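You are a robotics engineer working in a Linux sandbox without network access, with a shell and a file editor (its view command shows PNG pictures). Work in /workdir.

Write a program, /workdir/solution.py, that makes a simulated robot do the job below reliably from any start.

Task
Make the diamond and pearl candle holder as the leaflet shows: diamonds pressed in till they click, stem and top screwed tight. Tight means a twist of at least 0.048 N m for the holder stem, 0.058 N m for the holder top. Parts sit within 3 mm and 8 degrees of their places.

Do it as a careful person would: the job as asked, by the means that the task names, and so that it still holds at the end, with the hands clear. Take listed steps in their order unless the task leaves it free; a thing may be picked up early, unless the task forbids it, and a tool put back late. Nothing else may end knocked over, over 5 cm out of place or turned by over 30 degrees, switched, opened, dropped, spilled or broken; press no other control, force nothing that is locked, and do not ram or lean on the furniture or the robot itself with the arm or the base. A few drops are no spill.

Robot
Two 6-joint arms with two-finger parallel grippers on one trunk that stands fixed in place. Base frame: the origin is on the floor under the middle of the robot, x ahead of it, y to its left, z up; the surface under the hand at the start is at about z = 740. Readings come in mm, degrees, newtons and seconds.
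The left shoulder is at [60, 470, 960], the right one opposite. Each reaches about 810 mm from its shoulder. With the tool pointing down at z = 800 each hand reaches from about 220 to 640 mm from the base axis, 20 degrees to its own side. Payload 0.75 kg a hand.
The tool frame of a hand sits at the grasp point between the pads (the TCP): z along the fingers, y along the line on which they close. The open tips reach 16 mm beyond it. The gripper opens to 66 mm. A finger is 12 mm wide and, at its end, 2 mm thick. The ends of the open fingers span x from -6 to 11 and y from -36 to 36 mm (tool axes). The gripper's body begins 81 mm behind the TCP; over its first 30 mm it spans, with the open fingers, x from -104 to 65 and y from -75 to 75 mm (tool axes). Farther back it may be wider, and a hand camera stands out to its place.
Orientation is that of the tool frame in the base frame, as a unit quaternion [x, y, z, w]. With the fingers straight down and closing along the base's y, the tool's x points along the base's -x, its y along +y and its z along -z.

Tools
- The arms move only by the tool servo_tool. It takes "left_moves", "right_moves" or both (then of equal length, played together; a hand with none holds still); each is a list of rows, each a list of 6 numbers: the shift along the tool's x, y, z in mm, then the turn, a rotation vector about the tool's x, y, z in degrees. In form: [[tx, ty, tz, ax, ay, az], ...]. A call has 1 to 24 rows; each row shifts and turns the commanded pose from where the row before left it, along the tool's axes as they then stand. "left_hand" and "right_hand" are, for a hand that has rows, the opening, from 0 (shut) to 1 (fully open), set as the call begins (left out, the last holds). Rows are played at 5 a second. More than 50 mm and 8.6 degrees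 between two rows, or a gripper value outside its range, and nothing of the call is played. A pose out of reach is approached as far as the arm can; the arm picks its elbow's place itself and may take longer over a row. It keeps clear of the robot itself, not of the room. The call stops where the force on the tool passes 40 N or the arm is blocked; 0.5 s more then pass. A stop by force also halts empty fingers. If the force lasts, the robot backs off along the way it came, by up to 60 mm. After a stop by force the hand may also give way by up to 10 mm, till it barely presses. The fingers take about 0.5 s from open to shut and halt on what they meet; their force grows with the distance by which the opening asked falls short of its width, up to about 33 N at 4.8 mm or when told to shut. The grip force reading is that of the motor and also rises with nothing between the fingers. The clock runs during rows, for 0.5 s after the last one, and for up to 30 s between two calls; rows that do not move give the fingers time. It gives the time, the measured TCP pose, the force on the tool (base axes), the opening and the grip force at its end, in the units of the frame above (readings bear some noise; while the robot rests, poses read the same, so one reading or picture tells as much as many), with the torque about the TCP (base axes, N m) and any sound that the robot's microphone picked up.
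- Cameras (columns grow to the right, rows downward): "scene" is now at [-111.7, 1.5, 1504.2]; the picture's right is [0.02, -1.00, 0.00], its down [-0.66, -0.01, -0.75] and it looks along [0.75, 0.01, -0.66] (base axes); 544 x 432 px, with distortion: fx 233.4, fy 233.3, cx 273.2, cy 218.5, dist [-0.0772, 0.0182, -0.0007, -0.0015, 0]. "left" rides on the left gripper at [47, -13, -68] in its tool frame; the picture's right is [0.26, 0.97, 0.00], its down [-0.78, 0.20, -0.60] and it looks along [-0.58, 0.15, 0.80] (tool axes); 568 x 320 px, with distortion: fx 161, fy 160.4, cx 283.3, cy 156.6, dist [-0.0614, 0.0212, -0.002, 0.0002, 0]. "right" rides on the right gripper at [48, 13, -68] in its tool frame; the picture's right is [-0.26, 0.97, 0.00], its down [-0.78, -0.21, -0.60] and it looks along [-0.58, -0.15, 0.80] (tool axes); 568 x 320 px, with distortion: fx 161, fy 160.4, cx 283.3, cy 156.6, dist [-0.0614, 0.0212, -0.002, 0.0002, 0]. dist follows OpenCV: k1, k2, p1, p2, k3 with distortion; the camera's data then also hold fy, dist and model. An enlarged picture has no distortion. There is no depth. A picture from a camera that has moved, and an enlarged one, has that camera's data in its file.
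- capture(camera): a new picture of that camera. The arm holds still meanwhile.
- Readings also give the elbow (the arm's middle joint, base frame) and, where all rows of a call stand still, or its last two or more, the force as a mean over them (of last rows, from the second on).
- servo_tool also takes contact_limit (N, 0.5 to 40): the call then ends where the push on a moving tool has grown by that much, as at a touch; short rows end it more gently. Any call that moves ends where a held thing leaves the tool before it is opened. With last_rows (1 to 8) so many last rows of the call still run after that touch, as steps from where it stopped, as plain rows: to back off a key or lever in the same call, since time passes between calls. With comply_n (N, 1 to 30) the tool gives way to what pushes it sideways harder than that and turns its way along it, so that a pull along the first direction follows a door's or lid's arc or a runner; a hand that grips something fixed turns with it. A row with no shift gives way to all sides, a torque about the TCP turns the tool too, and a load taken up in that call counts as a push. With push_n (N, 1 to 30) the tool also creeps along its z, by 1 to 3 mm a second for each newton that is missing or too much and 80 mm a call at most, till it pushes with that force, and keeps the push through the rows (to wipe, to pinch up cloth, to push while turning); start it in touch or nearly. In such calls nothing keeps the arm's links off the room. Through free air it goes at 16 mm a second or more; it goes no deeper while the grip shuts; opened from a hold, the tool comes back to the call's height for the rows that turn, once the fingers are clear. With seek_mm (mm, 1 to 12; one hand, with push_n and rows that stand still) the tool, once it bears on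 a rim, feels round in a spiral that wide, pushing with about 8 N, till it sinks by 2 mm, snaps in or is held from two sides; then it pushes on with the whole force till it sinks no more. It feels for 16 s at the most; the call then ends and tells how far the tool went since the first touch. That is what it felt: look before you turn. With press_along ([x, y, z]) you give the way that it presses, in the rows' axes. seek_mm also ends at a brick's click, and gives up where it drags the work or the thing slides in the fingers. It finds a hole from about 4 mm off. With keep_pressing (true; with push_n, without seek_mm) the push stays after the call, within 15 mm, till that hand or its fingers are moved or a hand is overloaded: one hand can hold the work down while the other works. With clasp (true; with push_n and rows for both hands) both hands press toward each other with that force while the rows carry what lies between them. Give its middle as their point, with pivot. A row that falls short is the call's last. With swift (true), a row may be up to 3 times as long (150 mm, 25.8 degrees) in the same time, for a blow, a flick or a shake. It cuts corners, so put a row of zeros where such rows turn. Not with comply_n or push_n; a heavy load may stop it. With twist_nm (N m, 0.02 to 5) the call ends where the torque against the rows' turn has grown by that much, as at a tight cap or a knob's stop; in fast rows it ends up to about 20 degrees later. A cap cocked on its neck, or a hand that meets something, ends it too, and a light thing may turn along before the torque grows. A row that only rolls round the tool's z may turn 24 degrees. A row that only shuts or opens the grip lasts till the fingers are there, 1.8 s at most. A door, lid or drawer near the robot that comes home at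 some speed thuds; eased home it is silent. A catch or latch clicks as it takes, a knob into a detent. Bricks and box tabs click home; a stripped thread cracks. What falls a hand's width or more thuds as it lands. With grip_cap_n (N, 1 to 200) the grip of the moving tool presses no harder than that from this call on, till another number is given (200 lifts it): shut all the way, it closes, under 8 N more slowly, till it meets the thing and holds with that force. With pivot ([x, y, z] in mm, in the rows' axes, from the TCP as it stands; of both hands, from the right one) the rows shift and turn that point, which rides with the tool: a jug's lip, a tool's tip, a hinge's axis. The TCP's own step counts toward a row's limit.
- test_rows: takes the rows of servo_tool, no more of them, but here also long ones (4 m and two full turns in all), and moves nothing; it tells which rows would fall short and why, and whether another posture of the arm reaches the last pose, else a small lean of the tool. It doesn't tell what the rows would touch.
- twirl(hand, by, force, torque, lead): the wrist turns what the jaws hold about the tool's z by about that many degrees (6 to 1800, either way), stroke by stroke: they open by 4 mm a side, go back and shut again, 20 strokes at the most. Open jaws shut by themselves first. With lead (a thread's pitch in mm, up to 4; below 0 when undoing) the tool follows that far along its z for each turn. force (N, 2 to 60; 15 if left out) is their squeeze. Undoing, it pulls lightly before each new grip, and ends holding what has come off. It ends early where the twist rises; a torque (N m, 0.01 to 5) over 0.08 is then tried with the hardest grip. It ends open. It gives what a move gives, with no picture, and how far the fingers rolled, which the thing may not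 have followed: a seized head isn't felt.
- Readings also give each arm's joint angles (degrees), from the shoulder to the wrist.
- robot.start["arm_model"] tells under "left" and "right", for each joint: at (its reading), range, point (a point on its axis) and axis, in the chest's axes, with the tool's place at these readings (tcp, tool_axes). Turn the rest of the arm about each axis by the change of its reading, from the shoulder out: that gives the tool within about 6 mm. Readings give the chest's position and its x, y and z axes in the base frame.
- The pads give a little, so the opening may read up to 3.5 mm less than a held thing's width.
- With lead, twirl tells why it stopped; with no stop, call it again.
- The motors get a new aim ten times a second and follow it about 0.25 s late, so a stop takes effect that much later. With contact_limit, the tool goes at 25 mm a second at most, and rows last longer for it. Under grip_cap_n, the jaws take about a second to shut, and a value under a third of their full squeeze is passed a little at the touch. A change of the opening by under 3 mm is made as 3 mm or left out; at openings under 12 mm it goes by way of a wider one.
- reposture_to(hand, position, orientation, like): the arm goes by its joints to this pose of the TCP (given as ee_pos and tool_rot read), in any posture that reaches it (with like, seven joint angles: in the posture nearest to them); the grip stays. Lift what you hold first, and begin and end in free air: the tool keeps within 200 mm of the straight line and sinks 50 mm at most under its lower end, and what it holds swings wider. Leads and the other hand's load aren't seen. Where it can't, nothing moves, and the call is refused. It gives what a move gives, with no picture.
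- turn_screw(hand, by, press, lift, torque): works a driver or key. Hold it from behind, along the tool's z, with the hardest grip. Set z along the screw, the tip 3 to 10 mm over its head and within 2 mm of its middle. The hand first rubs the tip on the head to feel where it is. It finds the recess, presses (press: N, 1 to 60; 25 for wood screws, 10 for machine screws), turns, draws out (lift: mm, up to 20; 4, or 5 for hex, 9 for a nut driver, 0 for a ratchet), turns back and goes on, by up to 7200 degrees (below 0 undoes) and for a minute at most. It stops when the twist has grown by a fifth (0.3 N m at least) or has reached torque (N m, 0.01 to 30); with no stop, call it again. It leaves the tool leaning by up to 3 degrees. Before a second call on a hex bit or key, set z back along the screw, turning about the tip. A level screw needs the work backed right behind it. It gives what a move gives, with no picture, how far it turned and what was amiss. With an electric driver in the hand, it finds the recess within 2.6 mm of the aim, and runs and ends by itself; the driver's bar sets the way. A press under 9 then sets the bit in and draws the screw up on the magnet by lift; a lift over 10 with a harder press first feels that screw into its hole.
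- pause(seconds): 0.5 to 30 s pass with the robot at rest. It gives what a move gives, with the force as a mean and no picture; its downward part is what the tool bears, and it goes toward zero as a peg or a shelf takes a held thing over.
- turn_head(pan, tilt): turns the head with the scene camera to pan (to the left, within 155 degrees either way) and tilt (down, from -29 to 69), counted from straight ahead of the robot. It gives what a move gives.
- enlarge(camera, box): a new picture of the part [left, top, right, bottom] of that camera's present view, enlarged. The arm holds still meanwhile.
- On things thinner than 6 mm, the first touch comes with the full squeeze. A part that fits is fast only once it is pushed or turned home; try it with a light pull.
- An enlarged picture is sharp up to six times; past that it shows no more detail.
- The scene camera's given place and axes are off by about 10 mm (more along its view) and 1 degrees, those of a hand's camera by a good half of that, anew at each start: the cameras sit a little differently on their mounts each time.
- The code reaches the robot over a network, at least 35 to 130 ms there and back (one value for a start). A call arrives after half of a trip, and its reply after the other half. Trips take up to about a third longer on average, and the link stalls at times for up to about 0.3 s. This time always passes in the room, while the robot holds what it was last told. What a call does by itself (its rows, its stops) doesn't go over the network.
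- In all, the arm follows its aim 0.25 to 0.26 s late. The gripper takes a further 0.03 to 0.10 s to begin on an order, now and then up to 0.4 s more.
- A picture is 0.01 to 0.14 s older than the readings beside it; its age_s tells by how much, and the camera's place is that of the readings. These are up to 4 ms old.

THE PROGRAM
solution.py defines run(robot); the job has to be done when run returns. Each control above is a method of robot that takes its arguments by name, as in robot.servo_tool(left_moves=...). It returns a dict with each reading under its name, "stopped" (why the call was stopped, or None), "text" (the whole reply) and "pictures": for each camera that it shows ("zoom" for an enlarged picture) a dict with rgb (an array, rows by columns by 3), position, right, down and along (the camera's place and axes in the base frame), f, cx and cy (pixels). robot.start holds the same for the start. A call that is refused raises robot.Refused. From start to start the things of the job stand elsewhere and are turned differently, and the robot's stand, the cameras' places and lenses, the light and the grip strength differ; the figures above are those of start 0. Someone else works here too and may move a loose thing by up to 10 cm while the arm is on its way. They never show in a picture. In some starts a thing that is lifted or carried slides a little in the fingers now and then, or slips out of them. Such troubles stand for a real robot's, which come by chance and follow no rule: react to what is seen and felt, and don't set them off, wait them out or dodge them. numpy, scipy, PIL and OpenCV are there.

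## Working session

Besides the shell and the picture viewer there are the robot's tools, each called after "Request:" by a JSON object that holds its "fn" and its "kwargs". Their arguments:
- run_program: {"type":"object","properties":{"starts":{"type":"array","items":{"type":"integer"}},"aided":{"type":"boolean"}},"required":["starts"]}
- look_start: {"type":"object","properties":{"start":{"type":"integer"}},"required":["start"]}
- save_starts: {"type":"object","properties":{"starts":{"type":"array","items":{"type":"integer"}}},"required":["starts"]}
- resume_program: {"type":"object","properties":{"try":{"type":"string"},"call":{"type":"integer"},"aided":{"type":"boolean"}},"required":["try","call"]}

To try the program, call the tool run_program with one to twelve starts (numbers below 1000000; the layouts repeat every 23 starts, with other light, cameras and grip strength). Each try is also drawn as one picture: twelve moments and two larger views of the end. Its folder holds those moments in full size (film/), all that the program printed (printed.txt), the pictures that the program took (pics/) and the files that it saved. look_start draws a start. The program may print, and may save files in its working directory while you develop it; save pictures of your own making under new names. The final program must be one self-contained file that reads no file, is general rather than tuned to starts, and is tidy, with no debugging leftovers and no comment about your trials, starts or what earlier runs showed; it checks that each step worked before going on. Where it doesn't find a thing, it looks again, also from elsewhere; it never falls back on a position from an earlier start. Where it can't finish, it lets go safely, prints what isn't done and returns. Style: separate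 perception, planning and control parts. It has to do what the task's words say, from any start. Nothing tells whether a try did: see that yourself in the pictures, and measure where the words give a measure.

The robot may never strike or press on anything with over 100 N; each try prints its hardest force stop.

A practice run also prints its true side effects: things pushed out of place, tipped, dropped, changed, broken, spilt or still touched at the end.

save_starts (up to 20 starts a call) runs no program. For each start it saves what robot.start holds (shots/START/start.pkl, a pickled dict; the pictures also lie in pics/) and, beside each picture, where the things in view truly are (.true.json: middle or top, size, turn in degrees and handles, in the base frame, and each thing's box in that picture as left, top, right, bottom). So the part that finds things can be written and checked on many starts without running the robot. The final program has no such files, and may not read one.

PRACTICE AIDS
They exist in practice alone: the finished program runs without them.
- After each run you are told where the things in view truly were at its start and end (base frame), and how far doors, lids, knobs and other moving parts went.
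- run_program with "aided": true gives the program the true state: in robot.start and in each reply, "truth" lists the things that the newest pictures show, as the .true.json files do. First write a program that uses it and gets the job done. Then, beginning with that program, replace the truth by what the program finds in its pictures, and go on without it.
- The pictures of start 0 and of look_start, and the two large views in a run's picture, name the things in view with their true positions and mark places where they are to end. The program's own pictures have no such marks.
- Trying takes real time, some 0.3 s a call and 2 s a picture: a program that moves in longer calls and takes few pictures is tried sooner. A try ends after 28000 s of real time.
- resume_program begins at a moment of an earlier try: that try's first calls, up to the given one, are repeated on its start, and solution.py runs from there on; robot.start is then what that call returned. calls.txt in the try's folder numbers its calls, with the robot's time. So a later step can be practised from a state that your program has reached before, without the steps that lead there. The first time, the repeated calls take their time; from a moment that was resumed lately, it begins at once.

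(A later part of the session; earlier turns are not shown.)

```bash
cd /workdir; cat src/30_survey* src/35_closeups* src/40_routes*
```

```text
# ======================================================================================
# Perception: the whole table, from the head's camera
# ======================================================================================

WORK_AREA = ((240.0, 800.0), (-590.0, 590.0))
TILES = [box((x - 140, x + 140), (y - 155, y + 155), (TABLE + 10,)) for x in (350, 610) for y in (420, 140, -140, -420)]
MAP_SCALE = 1.25  # pixels per millimetre of the table
LEAST_SHARE = 0.11  # of an outline that has to match for a closer look to be worth while


def overhead(whole, tiles):
    """Joins the head camera's pictures into one that looks straight down from the same eye."""
    (near, far), (right, left) = WORK_AREA
    x, y, z = whole.eye
    rows, columns = int((far - near) * MAP_SCALE), int((left - right) * MAP_SCALE)
    view = View({"rgb": np.zeros((rows, columns, 3), np.uint8), "position": whole.eye, "right": -Y, "down": -X,
                 "along": -Z, "f": (z - TABLE) * MAP_SCALE, "cx": (left - y) * MAP_SCALE,
                 "cy": (far - x) * MAP_SCALE}, "scene")
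    view.stated, view.turn = whole.stated, inverse(whole.T) @ view.T
    points = view.on_plane(np.dstack(np.meshgrid(np.arange(columns), np.arange(rows))), TABLE).astype(np.float32)
    base = sample(whole.rgb, whole.project(points)).astype(np.float32)
    total, weight = 1e-3 * base, np.full((rows, columns, 1), 1e-3, np.float32)
    for tile in tiles:
        pixels = tile.project(points)
        border = np.minimum(pixels - 2, [tile.width - 3, tile.height - 3] - pixels).min(2)
        inside = border > 0
        colours = sample(tile.rgb, pixels)[inside].astype(np.float32)
        share = np.minimum(border[inside], 40)[:, None] ** 2 / 400
        total[inside] += share * colours * np.median(base[inside] / np.maximum(colours, 1), 0)
        weight[inside] += share
    view.rgb = np.clip(total / weight, 0, 255).astype(np.uint8)
    return view


def find_stands(view):
    """The fits of the two dark stands, by kind, as far as they are seen."""
    found = {}
    for darkness in (0.42, 0.33, 0.52):
        for pixels in blobs(opened(view.gray < darkness * np.median(view.gray), 6), 12000 * MAP_SCALE**2):
            centre, _, angle = cv2.minAreaRect(view.on_plane(pixels, TABLE + 7)[:, :2].astype(np.float32))
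            options = [(fit_shape([view], kind.shape, flat_pose(*centre, angle + turn), (1.5, 1.5, 5, 15, 15, 15),
                                  (10, 6, 4, 2.5, 1.5)), kind) for kind in STANDS for turn in (0, 90)]
            fit, kind = max(options, key=lambda option: option[0].support - abs(option[0].T[2, 3] - TABLE) / 150)
            if fit.support > (found[kind].support if kind in found else 0.5):
                found[kind] = fit
        if len(found) == len(STANDS):
            break
    return found


def balanced(view):
    """The picture in units of the table's colour, smoothed a little."""
    rgb = cv2.GaussianBlur(view.rgb, (0, 0), 0.8).astype(np.float32)
    table = view.gray[::4, ::4] > 0.6 * np.percentile(view.gray, 80)
    return rgb / np.median(rgb[::4, ::4][table], 0)


def hue_masks(view):
    red, green, blue = cv2.split(balanced(view) + 0.02)
    return {
        "purple": (blue > 1.17 * green) & (red > 1.05 * green) & (blue > 0.55),
        "pink": (red > 1.3 * green) & (red > 1.1 * blue) & (blue > 0.85 * green) & (red > 0.45),
        "cream": (red > np.where(red > 1.04 * blue, 0.9, 1.2)) & (red < 1.2 * green) & (blue > 0.7 * red),
        "tan": (red > 1.45 * blue) & (green > 1.15 * blue) & (red > 0.5),
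    }


def find_leaflet(view):
    """A box that holds the leaflet, or None."""
    red, _, blue = cv2.split(balanced(view))
    paper = opened(closed(red > np.where(red > 1.07 * blue, 1.05, 1.4), 6), 9)
    pieces = [pixels for pixels in blobs(paper, 900 * MAP_SCALE**2) if pixels[:, 1].min() < 10]
    if not pieces:
        return None
    corners = view.on_plane(cv2.convexHull(np.vstack(pieces).astype(np.int32))[:, 0], TABLE)
    yaw = min(np.arange(-40, 40, 0.5), key=lambda yaw: (corners.mean(0) - corners).dot(heading(yaw)).max())
    depth, across = corners @ heading(yaw), corners @ heading(yaw + 90)
    edge = across[depth < depth.min() + 25]
    middle = heading(yaw) * (depth.min() + 97) + heading(yaw + 90) * (edge.min() + edge.max()) / 2
    return Solid(shifted(flat_pose(*middle[:2], yaw), Z * 150), (100, max(np.ptp(edge) / 2, 420 - np.ptp(edge) / 2) + 12, 150))


class Search:
    """Looks for parts in one wide picture, striking out whatever it has accounted for."""

    def __init__(self, view, scene):
        self.view, self.scene, self.hues = view, scene, hue_masks(view)
        self.scale = view.scale(view.on_plane(np.array([view.width, view.height]) / 2, TABLE))
        self.edges = EdgeMap(view, min(MAP_SCALE / self.scale, 1.0))
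        self.open, self.matches = np.ones((view.height, view.width), bool), {}
        for wall in scene.walls:
            self.strike(silhouette(view, transform(wall.T, box(*[(-h, h) for h in wall.half]))))
        outlines = np.zeros((view.height, view.width), np.uint8)
        for stand, T in scene.stands.items():
            seen = fit_shape([view], stand.shape, T, (0.3, 0.3, 1, 5, 5, 1), (5, 3, 2)).T
            corners = transform(seen, stand.shape.solids[0])
            cv2.polylines(outlines, [hull(view, corners), hull(view, corners[1::2])], True, 1, int(5 * self.scale))
        self.edges.erase(outlines > 0)
        sharp = (view.sharpness > 3.6) & (outlines == 0)
        self.busy = closed(sharp | self.hues["purple"] | self.hues["pink"], 9 * self.scale)

    def strike(self, mask):
        self.open &= ~mask
        self.edges.erase(mask)
        self.matches = {key: found for key, found in self.matches.items()
                        if not any(mask[inside].any() for _, _, inside in found)}

    def account_for(self, part):
        pieces = [part.outline(1.5)] if part.kind is not STEM else [
            transform(part.T, corners * [1.4, 1.4, 1.02]) for corners in STEM.shape.solids]
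        for points in pieces:
            self.strike(silhouette(self.view, points))

    def best(self, kind):
        """The likeliest place of a part of some kind: how well it matches there, and the part."""
        found, mask = [], self.busy & self.open
        for pixels in blobs(opened(mask, 30 * self.scale) if kind is FOOT else mask, 3 * kind.radius * self.scale**2):
            if kind.hue:
                pixels = pixels[self.hues[kind.hue][pixels[:, 1], pixels[:, 0]]]
            if len(pixels) > 40 * self.scale**2 and np.ptp(pixels, axis=0).max() > kind.radius * self.scale:
                key = kind, pixels.tobytes()
                self.matches[key] = self.matches.get(key) or self.match(kind, pixels)
                found += self.matches[key]
        found = [match for match in found if not any(
            other.kind is kind and np.linalg.norm(other.position - match[1].position) < 12 for other in self.scene.dismissed)]
        return max(found, key=lambda match: match[0], default=(0.0, None))[:2]

    def match(self, kind, pixels):
        view, found = self.view, []
        places = view.on_plane(pixels, TABLE + min(kind.radius, 20))
        middle, span = (places.min(0) + places.max(0)) / 2, np.ptp(places, axis=0) / 2
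        span = np.full(2, 18.0) if kind is FOOT else span + (6 if kind.ball else 0.3 * kind.radius)
        shifts = box(*[np.arange(-s, s, 1 / MAP_SCALE) for s in span[:2]], (0,))
        poses = [pose(R, view.on_plane(view.project(middle), TABLE + kind.height(angle_between(R[:, 2], Z))))
                 for R in kind.orientations({FOOT: 4, STEM: 8}.get(kind, 18))]
        matches = match_shape([self.edges], kind.shape, poses, shifts)
        for _, share, T in matches[:2] + [match for match in matches[2:] if match[2][2, 2] > 0.99][:1]:
            pixel, upright = view.project(T[:3, 3]), T[2, 2] > 0.99
            level = self.scene.level(view.on_plane(pixel, T[2, 3] + 12))
            if upright and kind in (DIAMOND, STEM):
                level, share = max(level - 7.5, TABLE), share * (1.5 if kind is STEM and level > TABLE else 1)
            T = pose(T[:3, :3], view.on_plane(pixel, T[2, 3] + level - TABLE))
            part = Part(kind, fit_shape([view], kind.shape, T, (3, 3, 3, 3, 3, 0.5), (3, 2, 1.5), self.struck).T)
            inside = np.nonzero(silhouette(view, part.outline()))
            if len(inside[0]):
                hue = self.hues[kind.hue][inside].mean() / (0.6 if kind.ball else 0.2) if kind.hue else 1.0
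                found.append((share * min(hue, 1.0) * self.open[inside].mean(), part, inside))
        return found

    def struck(self, view, points):
        pixels = np.clip(np.rint(view.project(points)).astype(int), 0, [view.width - 1, view.height - 1])
        return ~self.open[pixels[:, 1], pixels[:, 0]]

    def loose_parts(self, held):
        """The parts that are neither mounted nor, by their kinds, held; the surest of each kind first."""
        for part in self.scene.holder():
            self.account_for(part)
        parts = []
        for kind in (CANDLE, PINK_PEARL, BAND, TOP, STEM, WHITE_PEARL, DIAMOND):
            for _ in self.scene.free_seats(kind)[held.count(kind):]:
                share, part = self.best(kind)
                trace("  found", kind.name, round(share, 2), part and part.position)
                if share < LEAST_SHARE:
                    break
                parts.append(part)
                self.account_for(part)
        return parts

    def pegs(self):
        spots = [self.view.on_plane(pixels.mean(0), TABLE + 17)
                 for pixels in blobs(self.hues["tan"] & self.open, 20 * self.scale**2)]
        return [rod(5.5, TABLE, TABLE + 20.5, centre=spot[:2]) for spot in spots if self.scene.level(spot) > TABLE]


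# ======================================================================================
# Perception: exact poses, from the hands' cameras
# ======================================================================================

SURE = 0.4  # share of an outline that has to lie on edges for a part to count as seen
CLEAR = 0.6  # with that share there is no need to look for a better fit


def edge_maps(views, point, cell):
    return [EdgeMap(view, min(1 / (cell * view.scale(point)), 1.0)) for view in views]


def grid(span, step):
    return np.arange(-round(span / step), round(span / step) + 1) * step


def directions(step):
    """Unit vectors all round, about that many degrees apart."""
    return [heading(azimuth, tilt) for tilt in np.arange(0, 180.1, step)
            for azimuth in np.linspace(0, 360, 1 + int(360 * heading(0, tilt)[0] / step), False)]


def spins(kind):
    """Turns about its own axis after which a part looks different."""
    return [pose(rotation(Z * spin)) for spin in ((0, 9, 18, 27) if kind is DIAMOND else (0,))]


def blocked(eye, points, solids):
    """Which points some solids hide."""
    length = np.linalg.norm(eye - points, axis=1)
    rays, hidden = (eye - points) / length[:, None], np.zeros(len(points), bool)
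    for solid in solids:
        size = math.hypot(solid.half[0], solid.half[2]) + solid.padding + 1
        offset = solid.T[:3, 3] - points
        along = (offset * rays).sum(1)
        near = np.nonzero((offset**2).sum(1) - along**2 < size**2)[0]
        steps = np.clip(along[near, None] + grid(size, 2.5), 0.5, length[near, None])
        samples = points[near, None] + rays[near, None] * steps[..., None]
        hidden[near] |= (solid.distance(samples.reshape(-1, 3)).reshape(steps.shape) < 1.0).any(1)
    return hidden


@dataclass
class Group:
    """The shape of some parts that are joined, as far as they and other parts leave it in sight."""

    parts: list
    others: list
    quiet: float = 0.0

    def contour(self, view, T):
        eye, pieces = transform(inverse(T), view.eye), []
        for part in self.parts:
            contour = part.kind.shape.contour(view, T @ part.T)
            contour.points = transform(part.T, contour.points)
            screens = [solid for other in self.parts + self.others if other is not part for solid in other.solids()]
            pieces.append(contour.where(~blocked(eye, contour.points, screens)))
        return Contour(*map(np.concatenate, zip(*[vars(piece).values() for piece in pieces])))


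def measure_part(views, part, scene, span=21.0):
    """The fit of a part that is only roughly placed, from views in different directions."""
    kind, cell = part.kind, float(np.clip(part.kind.radius / 30, 0.55, 1.0))
    orientations = kind.orientations(max(4.2, kind.radius / 7))
    heights = grid(18, 1.0) if len(views) > 1 else (0,)
    shifts = box(grid(span, cell * 1.3), grid(span, cell * 1.3), heights)
    lowest = TABLE + min(map(kind.height, kind.rests)) - 3
    shifts = shifts[part.position[2] + shifts[:, 2] > min(lowest, part.position[2] - 1)]
    matches = match_shape(edge_maps(views, part.position, cell), kind.shape,
                          [pose(R, part.position) for R in orientations], shifts)
    starts, turning = [T for score, _, T in matches[:3] if score >= 0.93 * matches[0][0]] or [matches[0][2]], 10.0
    holes = transform(scene.stands[DIAMOND_STAND], STAND_HOLES)
    if kind in (DIAMOND, STEM) and np.linalg.norm((holes - starts[0][:3, 3])[:, :2], axis=1).min() < 4:
        starts, turning = [next(T for _, _, T in matches if T[2, 2] > 0.99)], 0.3
    doubt, reaches = (turning, turning, 10, 3, 3, 3), np.array([3, 2, 1.3, 1]) * cell
    return max((fit_shape(views, kind.shape, T @ spin, doubt, reaches) for T in starts for spin in spins(kind)),
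               key=lambda fit: fit.merit)


def is_pink(view, part):
    red, green, _ = np.median(view.rgb[silhouette(view, part.outline(-3))], axis=0)
    return red > 1.28 * green


def confirm_part(view, part, others=(), spread=(1.5, 1.5, 0.5)):
    """The fit of a part that is expected at a certain pose, give or take so many millimetres."""
    shape = Group([Part(part.kind, np.eye(4))], [other.moved(inverse(part.T)) for other in others])
    shifts = box(*[grid(2.5 * along, 0.6) for along in spread])
    T = match_shape(edge_maps([view], part.position, 0.6), shape, [part.T], shifts)[0][2]
    doubt = (1, 1, 8, *spread)
    return max((fit_shape([view], shape, T @ spin, doubt, (1.5, 1, 0.7), prior=part.T @ spin) for spin in spins(part.kind)),
               key=lambda fit: fit.merit)


def measure_held(view, held):
    """The fit, in the tool's frame, of a part between the fingers, which may have slid or swung there."""
    kind, pads, R = held.kind, pose(position=(PAD_MIDDLE, 0, 9)), view.hand[:3, :3]
    expected = view.hand @ held.T
    edges = edge_maps([view], expected[:3, 3], 0.6)

    def swung(angles):
        return [view.hand @ pads @ pose(rotation(Y * angle)) @ inverse(pads) @ held.T for angle in angles]

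    def fitted(T):
        sideways, doubt = 8.0 if kind.ball else 2.0, np.zeros((6, 6))
        doubt[:3, :3] = R @ np.diag([sideways, 6.0, sideways]) ** 2 @ R.T + 64 * np.outer(T[:3, 2], T[:3, 2])
        doubt[3:, 3:] = R @ np.diag([2.5, 0.6 if kind.ball else 1.0, 2.5]) ** 2 @ R.T
        return [fit_shape([view], kind.shape, T @ spin, doubt, (2, 1.3, 0.9, 0.6, 0.5)) for spin in spins(kind)]

    shifts = np.vstack([unit([1, 0, 0.55]) * slide + Y * side for slide in grid(8, 0.5) for side in grid(1, 0.5)])
    matches = match_shape(edges, kind.shape, swung(grid(18, 3)), shifts @ R.T)
    start = max(matches, key=lambda m: m[0] - 0.005 * abs(m[0]) * angle_between(m[2][:3, 2], expected[:3, 2]))[2]
    fit = max(fitted(start) + fitted(expected), key=lambda fit: fit.merit)
    if fit.support < CLEAR or kind.hue and kind.ball:
        anyhow = [axis_pose(fit.T[:3, 3], axis) for axis in directions(13)] if kind.ball else swung(grid(90, 4))
        others = [other for match in match_shape(edges, kind.shape, anyhow, shifts @ R.T)[:5] for other in fitted(match[2])]
        fit = max([fit] + [other for other in others if other.merit > fit.merit + 15], key=lambda fit: fit.merit)
    return replace(fit, T=inverse(view.hand) @ fit.T)


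def measure_holder(view, T, fittings, others=(), span=7.0, turn=0.0):
    """The fit of the foot with all that is mounted on it; it may have moved and turned by up to so much."""
    parts = [Part(SET_DIAMOND, part.T) if part.kind is DIAMOND else part for part in fittings]
    shape = Group([Part(FOOT, np.eye(4))] + parts, [other.moved(inverse(T)) for other in others])
    poses = [flattened(T) @ pose(rotation(Z * angle)) for angle in grid(turn, 3)]
    shifts = box(grid(span, 0.8), grid(span, 0.8), (0,))
    starts = [match[2] for match in match_shape(edge_maps([view], T[:3, 3], 0.8), shape, poses, shifts)[:2]]
    doubt = (0.01, 0.01, 3 if turn else 0.3, 3, 3, 0.8)
    fits = [fit_shape([view], shape, start, doubt, (2, 1.4, 1, 0.7)) for start in starts + [flattened(T)]]
    return max(fits, key=lambda fit: fit.merit)


# ======================================================================================
# Planning: free space and routes
# ======================================================================================


ROBOT_PLATE = Solid(pose(position=(0, 0, TABLE)), (195, 900, 105))
BARELY = 1.0  # the least margin, in degrees, with which a posture is used


def cheapest(options, extra, slack=0.0):
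    """The best, or within `slack` of it, of some (cost, option) pairs once a slower further cost is added."""
    best = math.inf, None
    for cost, option in sorted(options, key=lambda pair: pair[0]):
        if cost + slack >= best[0]:
            break
        best = min(best, (cost + extra(option), option), key=lambda pair: pair[0])
    return best


def clearance(spheres, T, solids):
    """How far spheres that ride with the pose T are from the table and from some solids."""
    centres, radii = transform(T, spheres[:, :3]), spheres[:, 3]
    least = float((centres[:, 2] - radii).min()) - TABLE
    for solid in solids:
        if np.linalg.norm(solid.T[:3, 3] - T[:3, 3]) - np.linalg.norm(solid.half) - solid.padding < 260 + least:
            least = min(least, float((solid.distance(centres) - radii).min()))
    return least


def posture(kinematics, T, margin=6.0):
    """Joint angles for a pose, if they keep away from the limits and from a straight wrist or elbow."""
    q = kinematics.solve(T) if kinematics.stretch(T) < 598 - 3 * margin else None
    if q is None or q[4] < 6 + 2 * margin or abs(q[3]) > 115 or kinematics.margin(q) < margin:
        return None
    return q


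def raised(kinematics, q, height):
    """The posture with the tool at least that high, drawn in toward the shoulder if need be."""
    T = kinematics.forward(q)
    if T[2, 3] >= height:
        return q
    inward = unit((kinematics.shoulder - T[:3, 3]) * [1, 1, 0])
    for drawn in range(0, 200, 15):
        above = posture(kinematics, shifted(T, Z * (height - T[2, 3]) + inward * drawn))
        if above is not None and np.abs(above - q).max() < 90:
            return above
    return q - [0, math.degrees((height - T[2, 3]) / 500), 0, 0, 0, 0]


def joint_path(kinematics, corners, step=40.0, turn=7.5):
    """Joint angles, one for each row, through some postures."""
    path = []
    for a, b in zip(corners, corners[1:]):
        poses = [kinematics.forward(a + (b - a) * s) for s in np.linspace(0, 1, 7)]
        moves = [difference(B, A) for A, B in zip(poses, poses[1:])]
        count = math.ceil(6 * max(max(np.linalg.norm(m[3:]) / step, np.linalg.norm(m[:3]) / turn) for m in moves))
        path += [a + (b - a) * k / count for k in range(1, count + 1)]
    return path


def plan_route(kinematics, start, goal, spheres, solids, margin=22.0):
    """The shortest of a few routes that keeps its distance, or failing that the safest of them."""
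    ends = [kinematics.forward(q) for q in (start, goal)]
    rooms = [clearance(spheres, T, solids) for T in ends]

    def shortfall(q):
        T = kinematics.forward(q)
        wanted = min([margin] + [room - 1.5 + 0.2 * np.linalg.norm(T[:3, 3] - end[:3, 3]) for room, end in zip(rooms, ends)])
        return wanted - clearance(spheres, T, solids)

    options = []
    for height in (0, 70, 100, 130, 165, 200, 250):
        corners = [start] + [raised(kinematics, q, TABLE + height) for q in (start, goal)] + [goal]
        worst = max(map(shortfall, joint_path(kinematics, corners, 15.0, 7.5)), default=0.0)
        options.append((max(worst, 0.0) + height / 1000, corners))
        if worst <= 0:
            break
    return joint_path(kinematics, min(options, key=lambda option: option[0])[1])


def tool_orientations(tilts, step):
    """Orientations with the tool pointing down or leaning by the given angles, in all directions and spins."""
    return [turn_onto(-Z, -heading(lean, tilt)) @ rotation([0, 0, spin]) @ DOWNWARD
            for tilt in tilts for lean in (range(0, 360, 45) if tilt else [0]) for spin in range(0, 360, step)]


VIEW_ORIENTATIONS = tool_orientations((0, 15, 30, 45), 20)
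# Directions in the tool frame in which the hand's camera sees past or between the open fingers.
SIGHT_LINES = unit([(-0.18, 0, 1), (-0.42, 0, 1), (-0.72, 0, 1)])


def viewpoints(arm, point, distance, solids, cost, room=14.0, lines=SIGHT_LINES):
    """Postures that have a point at that distance from the hand's camera, with the directions of view.

    They come in the order of `cost`, a function of the posture and the direction.
    """
    eye, options = arm.calibration.mount(arm.side)[:3, 3], []
    for line in lines:
        aim = (eye + line * distance) * [1, 0, 1]
        for R in VIEW_ORIENTATIONS:
            T, direction = pose(R, point - R @ aim), R @ unit(aim - eye)
            if direction[2] < -0.45 and T[2, 3] > TABLE + TIP + room:
                q = posture(arm.kinematics, T)
                if q is not None:
                    options.append((cost(q, direction), T, q, direction))
    for _, T, q, direction in sorted(options, key=lambda option: option[0]):
        if clearance(hand_spheres(arm.side, OPENING), T, solids) > room:
            yield q, direction


def plan_view(arm, points, slope, distance, avoid, screens, solids):
    """The posture and direction from which to look at some points, past some screens and not along `avoid`."""
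    middle, now = (points.min(0) + points.max(0)) / 2, arm.joints
    distance += np.linalg.norm(points - middle, axis=1).max() * 0.8
    core = middle + box((-12, 0, 12), (-12, 0, 12), (0, 8))

    def cost(q, direction):
        apart = min((angle_between(direction, other) for other in avoid), default=45)
        return 0.1 * effort(q, now) + abs(angle_between(direction, -Z) - slope) + 2 * max(45 - apart, 0)

    def extra(way):
        whole = arm.outlook(arm.kinematics.forward(way[0]))
        if not whole.contains(whole.project(points), 6).all():
            return math.inf
        return 60 * blocked(whole.eye, core, screens).mean()

    for farther in (0, 50, 110):
        ways = islice(viewpoints(arm, middle, distance + farther, solids, cost), 60)
        if way := cheapest([(cost(*way), way) for way in ways], extra)[1]:
            return way
    return None


def effort(a, b):
    """A measure, in degrees, of how far apart two postures are."""
    return float(np.linalg.norm((a - b) * [1.5, 1.5, 1.2, 0.7, 0.7, 0.5]))
```

```bash
cd /workdir; cat src/45_grasps* src/50_arm*
```

```text
# ======================================================================================
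# Planning: how to take a part, and how to put it down or in
# ======================================================================================

SITE = np.array([335.0, 0.0, TABLE])  # where both hands can work on the holder from straight above
HOVER = 14.0  # how far over the holder a part waits while the holder is measured
STRADDLE = 13.0  # an opening with which the fingers' ends sit on either side of a diamond's crown
STROKE = 310.0  # degrees that the wrist turns a screwed part at a time


def stroke_cost(arm, T, back, gap, solids):
    """What speaks against a tool pose that is reached in a straight line from `back`."""
    q, before = (posture(arm.kinematics, end, BARELY) for end in (T, shifted(T, back)))
    if q is None or before is None or np.abs(q - before).max() > 45:
        return math.inf
    spheres = hand_spheres(arm.side, round(gap))
    room = math.inf
    for share in (0, 0.15, 0.4, 1):
        room = min(room, clearance(spheres, shifted(T, back * share), solids))
        if room < -0.5:
            return math.inf
    margin = arm.kinematics.margin(q)
    excess = [arm.kinematics.stretch(T) - 545, 32 - q[4], 60 - 4 * q[4], 20 - margin, 60 - 12 * margin]
    return 6 * max(3 - room, 0) ** 2 + 0.4 * np.maximum(excess, 0).sum() + 0.03 * effort(q, arm.read_joints)


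def carrying_poses(held, position, tilt):
    """Tool poses, all round, that have a held part at some place with its axis tilted by that much."""
    axis = heading(0, tilt)
    R = turn_onto(held.axis, axis)
    if tilt > 0:
        R = max((rotation(axis * roll) @ R for roll in range(0, 360, 3)), key=lambda R: -R[2, 2])
    turned = [rotation(Z * azimuth) @ R for azimuth in range(0, 360, 10)]
    return [pose(R, position - R @ held.position) for R in turned]


def release_gap(kind, gap=0.0):
    return min(max(kind.width + (8 if kind.ball else 11), gap + 6), OPENING)


def mountable(held, spare=4.0):
    """Whether a part lies in the fingers so that it can be mounted as it is."""
    return angle_between(held.axis, -Z) <= held.kind.slant + spare and abs(held.axis[1]) < 0.3


def plan_mount(arm, held, seats, scene):
    """The cost, and the seat and tool pose, of the best way to bring a held part to one of some seats."""
    options = []
    for seat in seats:
        nearness = 0.15 * (700 - np.linalg.norm(scene.place(seat) - arm.kinematics.shoulder))
        options += [(nearness, (seat, T)) for T in carrying_poses(held, scene.place(seat) + Z * seat.proud, 0)]
    solids, gap = scene.solids(), release_gap(held.kind)
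    return cheapest(options, lambda way: stroke_cost(arm, way[1], Z * (way[0].entry + HOVER), gap, solids))


def upright_over(tool, held, position):
    """The nearest tool pose that has a held part upright at some place."""
    R = turn_onto(tool[:3, :3] @ held.axis, Z) @ tool[:3, :3]
    return pose(R, position - R @ held.position)


def plan_showing(arm, T, scene):
    """A posture, like the tool pose T and near it, in which the camera sees the held part against bare table."""
    held, solids = arm.held, scene.solids()
    sight = unit(T[:3, :3] @ (held.position - arm.calibration.mount(arm.side)[:3, 3]))
    upward = turn_onto(sight, heading(azimuth_of(sight), max(angle_between(sight, Z), 135)))
    R, sight = upward @ T[:3, :3], upward @ sight
    spots = box(range(240, 600, 20), arm.sign * np.arange(-140, 520, 20), (TABLE + 5,))
    lack = np.maximum(1.8 * held.kind.radius + 25 - scene.room(spots), 0)
    spheres, options = np.vstack([hand_spheres(arm.side, round(arm.gap)), held.spheres()]), []
    for height in held.kind.radius + np.array([30, 65, 110]):
        for place, cost in zip(spots + sight * height / sight[2] - R @ held.position, 8 * lack + 0.5 * height):
            options.append((cost + 0.3 * np.linalg.norm(place - T[:3, 3]), pose(R, place)))

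    def extra(shown):
        free = posture(arm.kinematics, shown, 3.0) is not None and clearance(spheres, shown, solids) > 15
        return 0.0 if free else math.inf

    shown = cheapest(options, extra)[1]
    return None if shown is None else posture(arm.kinematics, shown, 3.0)


def plan_press(arm, point, solids):
    """The cost and tool pose of the best way to set the nearly shut fingers' ends about a point."""
    options = [(tilt, pose(R, point - R @ FINGERTIPS)) for tilt in (0, 10) for R in tool_orientations((tilt,), 20)]
    return cheapest(options, lambda T: stroke_cost(arm, shifted(T, Z * 4), Z * 18, STRADDLE, solids), 10)


def wound_back(arm, position, local):
    """The upright tool pose, its wrist wound back for a stroke, that has a point of the tool at some place."""
    q = arm.kinematics.solve(pose(DOWNWARD, position - DOWNWARD @ local))
    R = DOWNWARD @ rotation(Z * (0 if q is None else -STROKE / 2 - q[5] * arm.kinematics.signs[5]))
    return pose(R, position - R @ local)


def free_spots(arm, scene, without=()):
    """Some free places on the table at which a hand can lean every way."""
    spots = box(range(300, 490, 30), arm.sign * np.arange(110, 530, 30), (TABLE + 10,))
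    room = scene.room(spots, without)
    reach = np.linalg.norm((spots - arm.kinematics.shoulder)[:, :2], axis=1)
    crowded = np.maximum(170 - np.linalg.norm(spots - scene.foot.position, axis=1), 0)
    cost = 3 * np.maximum(75 - room, 0) + np.abs(reach - 410) + crowded + 1000 * (room < 40)
    return [spots[k] * [1, 1, 0] + Z * TABLE for k in np.argsort(cost)[:3]]


def plan_set_down(arm, held, rest, spots, solids):
    """The cost and tool pose of the best way to leave a held part on the table in one of its rests."""
    kind, options = held.kind, []
    for miss in (0, 8, -8, 16) if kind.ball else (0, 6):
        tilt = abs(rest + miss)
        for rank, spot in enumerate(spots):
            poses = carrying_poses(held, spot + Z * (kind.height(tilt) + 0.8), tilt)
            lean = angle_between(poses[0][:3, 2], -Z)
            if clearance(hand_spheres(arm.side, round(release_gap(kind))), poses[0], []) > 0.5:
                options += [(1.5 * abs(miss) + 6 * rank + max(lean - 30, 0), T) for T in poses]

    def extra(T):
        cost = stroke_cost(arm, T, Z * 35, release_gap(kind), solids)
        if rest and cost < math.inf:
            part = held.moved(T)
            across = unit(np.cross(Z, part.axis))
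            z = rotation(across * 40) @ -Z
            again = pose(np.c_[np.cross(-across, z), -across, z], part.position - 10 * z)
            cost += min(stroke_cost(arm, again, Z * 35, kind.width + 10, solids), 60)
        return cost

    return cheapest(options, extra, 20)


def plan_rest(arm, held, spots, solids):
    """The cost and tool pose of the set-down that leaves a held part nearest to upright."""
    for rank, rest in enumerate(held.kind.rests):
        cost, T = plan_set_down(arm, held, rest, spots, solids)
        if T is not None:
            return 150 * (rank + 1) + cost / 2, T
    return math.inf, None


def plan_release(arm, spots, solids):
    """A tool pose in which the held part, however it lies in the fingers, is as near the table as it gets."""
    gap, options = release_gap(arm.held.kind, arm.gap), []
    spheres = np.vstack([hand_spheres(arm.side, round(gap)) + [0, 0, 0, 1], arm.held.spheres()])
    for R in tool_orientations((0, 15, 30), 30):
        height = TABLE + 0.8 - clearance(spheres, pose(R, Z * TABLE), [])
        for rank, spot in enumerate(spots):
            T = pose(R, (*(spot - R @ arm.held.position)[:2], height))
            options.append((6 * rank + 5 * (arm.held.moved(T).lowest() - TABLE), T))
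    return cheapest(options, lambda T: stroke_cost(arm, T, Z * 35, gap, solids), 20)[1]


def upright_in_hand(held):
    """The same part, with its axis turned toward the wrist if either end will do."""
    flip = held.kind.two_ended and held.axis[2] > 0
    return Part(held.kind, held.T @ pose(rotation(X * 180))) if flip else held


@dataclass
class Grasp:
    tool: np.ndarray
    back: np.ndarray  # from there to where the approach begins
    held: Part  # in the tool's frame
    gap: float


def leaning(y, pitches):
    """Pairs of a pitch and a tool orientation that closes along y, pitched about y from the most upright one."""
    down = unit(y * y[2] - Z)
    for pitch in pitches:
        for z in [rotation(y * way * pitch) @ down for way in (1, -1)] if pitch else [down]:
            yield pitch, np.c_[np.cross(y, z), y, z]


def grasp_options(part):
    """Pairs of a cost and a grasp: the fingers close square to the axis, or on a ball in any direction."""
    kind = part.kind
    level = unit(np.cross(Z, part.axis) + 1e-9 * X)
    closings = [(0, rotation(part.axis * turn) @ level) for turn in range(0, 360, 10)]
    if kind.ball:
        closings += [(40, y) for y in map(heading, range(0, 360, 15)) if abs(y @ part.axis) > 0.25]
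    top = part.outline()[:, 2].max()
    for oblique, y in closings:
        for pitch, R in leaning(y, (0, 8, 15, 20, 25, 30, 35, 39, 42, 45, 48, 51) if abs(y[2]) < 0.45 else ()):
            for rank, (height, depth) in enumerate(kind.grips):
                T = pose(R, transform(part.T, Z * height) - R @ [PAD_MIDDLE, 0, depth])
                back = unit(Z - y * y[2]) * max(top - T[2, 3] + TIP + 10, 30)
                cost = oblique + 40 * abs(y[2]) + 0.1 * pitch + 0.7 * max(pitch - 30, 0) + 5 * rank
                held = upright_in_hand(part.moved(inverse(T)))
                for narrow, margin in enumerate((14, 8)):
                    yield cost + 8 * narrow, Grasp(T, back, held, min(kind.width + margin, OPENING))


def plan_grasp(arm, part, scene):
    """The cost of the best grasp, counting what has to follow it, and that grasp."""
    kind, others, own = part.kind, scene.solids([part]), part.solids()
    spots, known = free_spots(arm, scene, [part])[:1], {}

    def sequel(held):
        cost = plan_mount(arm, held, scene.free_seats(kind)[:2], scene)[0] if mountable(held, 0) else math.inf
        return cost / 4 if cost < math.inf else plan_rest(arm, held, spots, others)[0]

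    def least(held):
        """What follows costs at least this. A diamond's peg is in sight where it points toward the camera."""
        slant = angle_between(held.axis, -Z)
        if slant <= kind.slant:
            return 0.0, 0.6 * angle_between(held.axis, -heading(0, 20) if kind is DIAMOND else -Z)
        return 150.0 * (1 + sum(slant > rest + 66 for rest in kind.rests)), 0.0

    def extra(grasp):
        cost = stroke_cost(arm, grasp.tool, grasp.back, grasp.gap, others + own)
        if cost == math.inf or clearance(hand_spheres(arm.side, round(kind.width + 2)), grasp.tool, own) < -1.5:
            return math.inf
        key = tuple(np.rint(np.r_[grasp.held.axis * 25, grasp.held.position]))
        if key not in known:
            known[key] = sequel(grasp.held)
        return cost + max(known[key] - least(grasp.held)[0], 0)

    return cheapest([(cost + sum(least(grasp.held)), grasp) for cost, grasp in grasp_options(part)], extra, 15)


def plan_any_grasp(arm, part, scene):
    """The cost of the roomiest grasp on a round part that is hemmed in or far off, and that grasp."""
    solids = scene.solids([part], padding=0.0)
    outward, outline, options = azimuth_of(part.position - arm.kinematics.shoulder), part.outline(), []
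    for tilt in range(0, 70, 4):
        for turn in range(-70, 71, 10) if tilt else (0,):
            for spin in range(0, 360, 15):
                R = turn_onto(Z, heading(outward + turn, 180 - tilt)) @ rotation(Z * spin)
                across = (outline - part.position) @ R[:, 1]
                for depth in (9, 12.5):
                    middle = [PAD_MIDDLE, -(across.max() + across.min()) / 2, depth]
                    T, gap = pose(R, part.position - R @ middle), np.ptp(across) + 6
                    if posture(arm.kinematics, T, BARELY) is not None:
                        room = clearance(hand_spheres(arm.side, round(gap)), T, solids)
                        cost = 20 * max(4 - room, 0) + 4 * (gap - part.kind.width) + depth
                        held = upright_in_hand(part.moved(inverse(T)))
                        options += [(cost, Grasp(T, back, held, gap)) for back in (Z * 35, -R[:, 2] * 40) if room > -0.5]
    return cheapest(options, lambda grasp: stroke_cost(arm, grasp.tool, grasp.back, grasp.gap, solids), 15)


def settled(held):
    """How a part lies once the fingers have shut on it: between them, and square to them."""
    pads = np.array([PAD_MIDDLE, 0, 9])
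    grip = held.position + held.axis * ((pads - held.position) @ held.axis) * (not held.kind.ball)
    turn = turn_onto(held.axis, unit(held.axis * [1, 0, 1])) if abs(held.axis[1]) < 0.25 else np.eye(3)
    return held.moved(pose(turn, grip * [1, 0, 1] - turn @ grip))


def remoteness(points, shoulder):
    """How far places on the table are from the farther of the two shoulders."""
    return np.hypot(points[..., 0] - shoulder[0], np.abs(points[..., 1]) + abs(shoulder[1]))


def workable(points, shoulder):
    return (remoteness(points, shoulder) < 578) & (points[..., 0] > 285)


def plan_slide(arm, scene):
    """Places of the foot, a few millimetres apart, along the freest way over the table to the work site."""
    start, shoulder = scene.foot.position, arm.kinematics.shoulder
    sites = SITE + box(range(-30, 16, 15), range(-30, 31, 10), (0,))
    sites = sites[remoteness(sites, shoulder) < 570]
    far = np.maximum(remoteness(sites, shoulder) - 548, 0)
    crowded = np.maximum(FOOT.radius + 25 - scene.room(sites + Z * 5, [scene.foot]), 0)
    site = sites[np.argmin(2 * crowded + far + 0.2 * np.linalg.norm(sites - SITE, axis=1))]
    across, steps = unit(np.cross(Z, site - start)), np.linspace(0, 1, 16)[:, None]
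    corners = [start + (site - start) * share + across * side for share in (0.2, 0.5, 0.8) for side in grid(120, 10)]
    routes = np.array([np.vstack([start + (c - start) * steps, c + (site - c) * steps[1:]]) for c in corners])
    cost = 0.02 * np.linalg.norm(np.diff(routes, axis=1), axis=2).sum(1)
    reach = np.linalg.norm(routes - shoulder, axis=2)
    cost += 20 * (reach.max(1) - reach[:, [0, -1]].max(1))
    for solid in scene.solids([scene.foot]):
        room = solid.distance(routes.reshape(-1, 3) + Z * 5).reshape(reach.shape) - FOOT.radius
        cost += (1 if solid.round else 20) * np.maximum(np.minimum(room[:, 0], 6) - room.min(1), 0)
    corner = corners[np.argmin(cost)]
    legs = [np.linspace(a, b, math.ceil(np.linalg.norm(b - a) / 8) + 1)[1:] for a, b in ((start, corner), (corner, site))]
    return np.vstack(legs)


def sliding_poses(arm, T, start, places):
    """The tool poses that take the foot to some places, turning it as the arm's waist turns."""
    shoulder = arm.kinematics.shoulder
    turns = [rotation(Z * (azimuth_of(place - shoulder) - azimuth_of(start - shoulder))) for place in places]
    return [pose(R, place - R @ start) @ T for R, place in zip(turns, places)]


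def plan_tow(arm, places, scene):
    """The best grasp on a socket, or on the diamond in it, by which to slide the foot through some places."""
    foot, options, others, solids = scene.foot, [], scene.solids([scene.foot]), scene.solids()
    for seat in DIAMOND_SEATS:
        kind, lift, depth = (DIAMOND, 0.8, 9) if seat in scene.mounted else (FOOT, -12, 12.5)
        handle = scene.place(seat) + Z * lift
        behind = (foot.position - handle) @ unit(places[-1] - foot.position)
        for y in map(heading, range(0, 360, 10)):
            for pitch, R in leaning(y, (0, 15, 25, 35, 42, 48)):
                T = pose(R, handle - R @ [PAD_MIDDLE, 0, depth])
                held = Part(kind, inverse(T) @ pose(position=handle))
                options.append((0.3 * behind + 0.3 * pitch, Grasp(T, Z * 35, held, kind.width + 9)))

    def extra(grasp):
        cost = stroke_cost(arm, grasp.tool, grasp.back, grasp.gap, solids)
        for T in sliding_poses(arm, grasp.tool, foot.position, places[::-4]) if cost < math.inf else ():
            if posture(arm.kinematics, T, BARELY) is None:
                return math.inf
            cost += 2 * max(3 - clearance(hand_spheres(arm.side, round(grasp.gap)), T, others), 0)
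        return cost

    return cheapest(options, extra, 10)


# ======================================================================================
# Control: the arms and cameras
# ======================================================================================

STILL = [0.0] * 6


class Link:
    """Makes the robot move, and keeps what its replies have told."""

    def __init__(self, robot):
        self.robot, self.reply, self.heard = robot, robot.start, ""
        self.known = set()  # the sides whose commanded pose is known; any stop changes that of both

    def call(self, control, **arguments):
        self.reply = getattr(self.robot, control)(**arguments)
        self.heard += str(self.reply.get("heard", ""))
        if self.reply["stopped"]:
            self.known.clear()
        return self.reply


class Arm:
    """One arm, commanded in true poses: it makes up for its joints' offsets, sag and friction."""

    # How far a joint trails its command, in degrees: with its weight (per N m) and against its travel.
    SAG = np.array([0.0, 0.136, 0.11, 0.6, 0.6, 0.0])
    DRAG = np.array([0.15, 0.17, 0.33, 0.16, 0.18, 0.2])
    DRAG_PER_LOAD = np.array([0.0, 0.077, 0.0, 0.0, 0.0, 0.0])
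    GIVE = np.array([0.4, 0.2, 0.17, 0.9, 0.9, 0.0])  # degrees for each N m of a push
    SLACK = np.array([0.06, 0.06, 0.1, 0.15, 0.15, 0.4])  # errors that are not worth a move

    def __init__(self, link, side, calibration):
        self.link, self.side, self.calibration = link, side, calibration
        self.sign = 1 if side == "left" else -1
        self.kinematics = calibration.kinematics[side]
        self.lens = link.robot.start["pictures"][side]
        self.held = self.command = self.order = None

    @property
    def read_joints(self):
        return np.array(self.link.reply[self.side + "_joint angles"])[Kinematics.JOINTS]

    @property
    def gap(self):
        return self.link.reply[self.side + "_finger_gap"]

    @property
    def pose(self):
        return self.calibration.true_pose(self.side, read_pose(self.link.reply, self.side), self.read_joints)

    @property
    def joints(self):
        rough = self.read_joints + self.calibration.joint_errors(self.side, self.read_joints)
        fine = self.kinematics.solve(self.pose, rough)
        return fine if fine is not None and np.abs(fine - rough).max() < 0.5 else rough

    def lead(self, q, way):
        """How far the command has to lie beyond q for the joints to come to rest there, travelling that way."""
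        loads = self.kinematics.loads(q)
        return way * (self.DRAG + self.DRAG_PER_LOAD * np.abs(loads)) - self.SAG * loads

    def rows_for(self, order):
        """Rows that command some true joint angles."""
        self.order = order
        return self.rows_to(self.kinematics.forward(order - self.calibration.joint_errors(self.side, order)))

    def rows_to(self, target):
        """Rows that take the commanded pose to `target`, rounded as the robot rounds them."""
        step = difference(target, self.command)
        rows = []
        for left in range(math.ceil(max(np.linalg.norm(step[3:]) / 48, np.linalg.norm(step[:3]) / 8.2, 1)), 0, -1):
            move = inverse(self.command) @ blend(self.command, target, 1 / left)
            row = np.round(np.r_[move[:3, 3], rotation_vector(move[:3, :3])], 1)
            self.command = self.command @ pose(rotation(row[3:]), row[:3])
            rows.append(row.tolist())
        return rows

    def play(self, rows, gap=None, **options):
        """Plays rows, in as many calls as it takes, until one is stopped."""
        if gap is not None:
            options[self.side + "_hand"] = float(np.clip(gap / OPENING, 0, 1))
        for i in range(0, len(rows), 24):
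            if self.link.call("servo_tool", **{self.side + "_moves": rows[i:i + 24]}, **options)["stopped"]:
                break
        return self.link.reply

    def follow(self, path, gap=None, **options):
        """Goes through joint angles, one row each, and comes to rest."""
        self.synchronise()
        start = self.joints
        path = np.array([start] + list(path))
        moving = np.abs(path - start).max(0) > self.SLACK
        before, rows, way = self.order, [], np.sign(path[-1] - start)
        for last, q in zip(path, path[1:]):
            way = np.where(np.abs(q - last) > 0.08, np.sign(q - last), way)
            rows += self.rows_for(np.where(moving, q + self.lead(q, way), before))
        return self.play(rows + [STILL], gap, **options)

    def solve(self, poses):
        """Joint angles for some poses in a row, as far as they are in reach."""
        path = [self.joints]
        for T in poses:
            if (q := self.kinematics.solve(T, path[-1])) is None:
                break
            path.append(q)
        return path[1:]

    def move(self, target, step=7.0):
        """Goes straight to a pose, by up to `step` mm a row."""
        start = self.pose
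        way = difference(target, start)
        count = math.ceil(max(np.linalg.norm(way[3:]) / step, np.linalg.norm(way[:3]) / min(step, 6), 1))
        return self.follow(self.solve(blend(start, target, k / count) for k in range(1, count + 1)))

    def rise(self, height):
        return self.move(shifted(self.pose, Z * height))

    def miss(self, target, point):
        """How far a point that rides with the tool is from where it would be at some pose."""
        return transform(self.pose, point) - transform(target, point)

    def aim(self, target, point, tolerance, back=Z, tries=4):
        """Comes onto a pose from `back`, and again while a point of the tool lands too far to one side."""
        for attempt in range(tries):
            if attempt or np.linalg.norm(self.miss(target, point)) > 13:
                reply = self.move(shifted(target, back * 8))
                if reply["stopped"]:
                    break
            reply = self.move(target, 4.6)
            if reply["stopped"] or np.linalg.norm(np.cross(self.miss(target, point), back)) < tolerance:
                break
        return reply

    def turn_about(self, point, angle, step, **options):
        """Rolls the tool about a line along its z axis, keeping up its push. Returns the reply and the turn made."""
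        start, q, rows = self.pose @ pose(position=point), self.joints, []
        ahead = self.order - q
        for part in np.linspace(0, angle, math.ceil(abs(angle) / step) + 1)[1:]:
            q = self.kinematics.solve(start @ pose(rotation(Z * part)) @ pose(position=-point), q)
            rows += self.rows_for(q + ahead)
        before = self.read_joints[5]
        return self.play(rows, **options), abs(self.read_joints[5] - before)

    def press(self, force, point=(0, 0, 0), rows=6, rest=2, **options):
        """Leans straight down with a point of the tool, harder by about that many newtons."""
        self.synchronise()
        before = self.order
        extra = self.GIVE * self.kinematics.torques(self.joints, -Z * force, transform(self.pose, point))
        ramp = [row for k in range(1, rows + 1) for row in self.rows_for(before + extra * k / rows)]
        return self.play(ramp + [STILL] * rest, **options)

    def ease(self):
        """Stops leaning on anything."""
        if self.side in self.link.known:
            self.play(self.rows_for(self.joints + self.lead(self.joints, np.zeros(6))))
        self.synchronise()

    def synchronise(self):
        """Commands the pose at which the arm stands, if it is not known what has been commanded."""
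        if self.side not in self.link.known:
            q = self.joints
            self.order = q + self.lead(q, np.zeros(6))
            self.command = self.kinematics.forward(self.order - self.calibration.joint_errors(self.side, q))
            self.link.known.add(self.side)
            self.link.call("reposture_to", hand=self.side, position=self.command[:3, 3].tolist(),
                           orientation=Rotation.from_matrix(self.command[:3, :3]).as_quat().tolist())

    def set_gap(self, gap, rows=4, **options):
        return self.play([STILL] * rows, gap, **options)

    def holds(self):
        return self.held is not None and self.gap > 0.6 * self.held.kind.width

    def view(self, picture):
        tool = np.array(self.link.reply[self.side + "_ee_pos"])
        return self.calibration.place(View(picture, self.side, tool, self.read_joints, self.gap))

    def outlook(self, T):
        """The whole view, without its picture, that the camera has at some tool pose."""
        whole = View(self.lens, self.side)
        whole.T = T @ self.calibration.mount(self.side)
        return whole

    def zoom(self, points):
        """An enlarged picture that holds some points."""
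        reply = self.link.robot.enlarge(camera=self.side, box=zoom_box(self.outlook(self.pose), points))
        return self.view(reply["pictures"]["zoom"])


def zoom_box(view, points):
    """The box of a whole picture, of the same proportions, to enlarge so as to see some points."""
    pixels = view.project(points)
    low, high, size = pixels.min(0), pixels.max(0), np.array([view.width, view.height], float)
    extent = size * np.clip(((high - low) / size).max(), 1 / 6.5, 0.6)
    corner = np.clip((low + high - extent) / 2, 0, size - extent)
    return [int(round(c)) for c in (*corner, *(corner + extent))]
```

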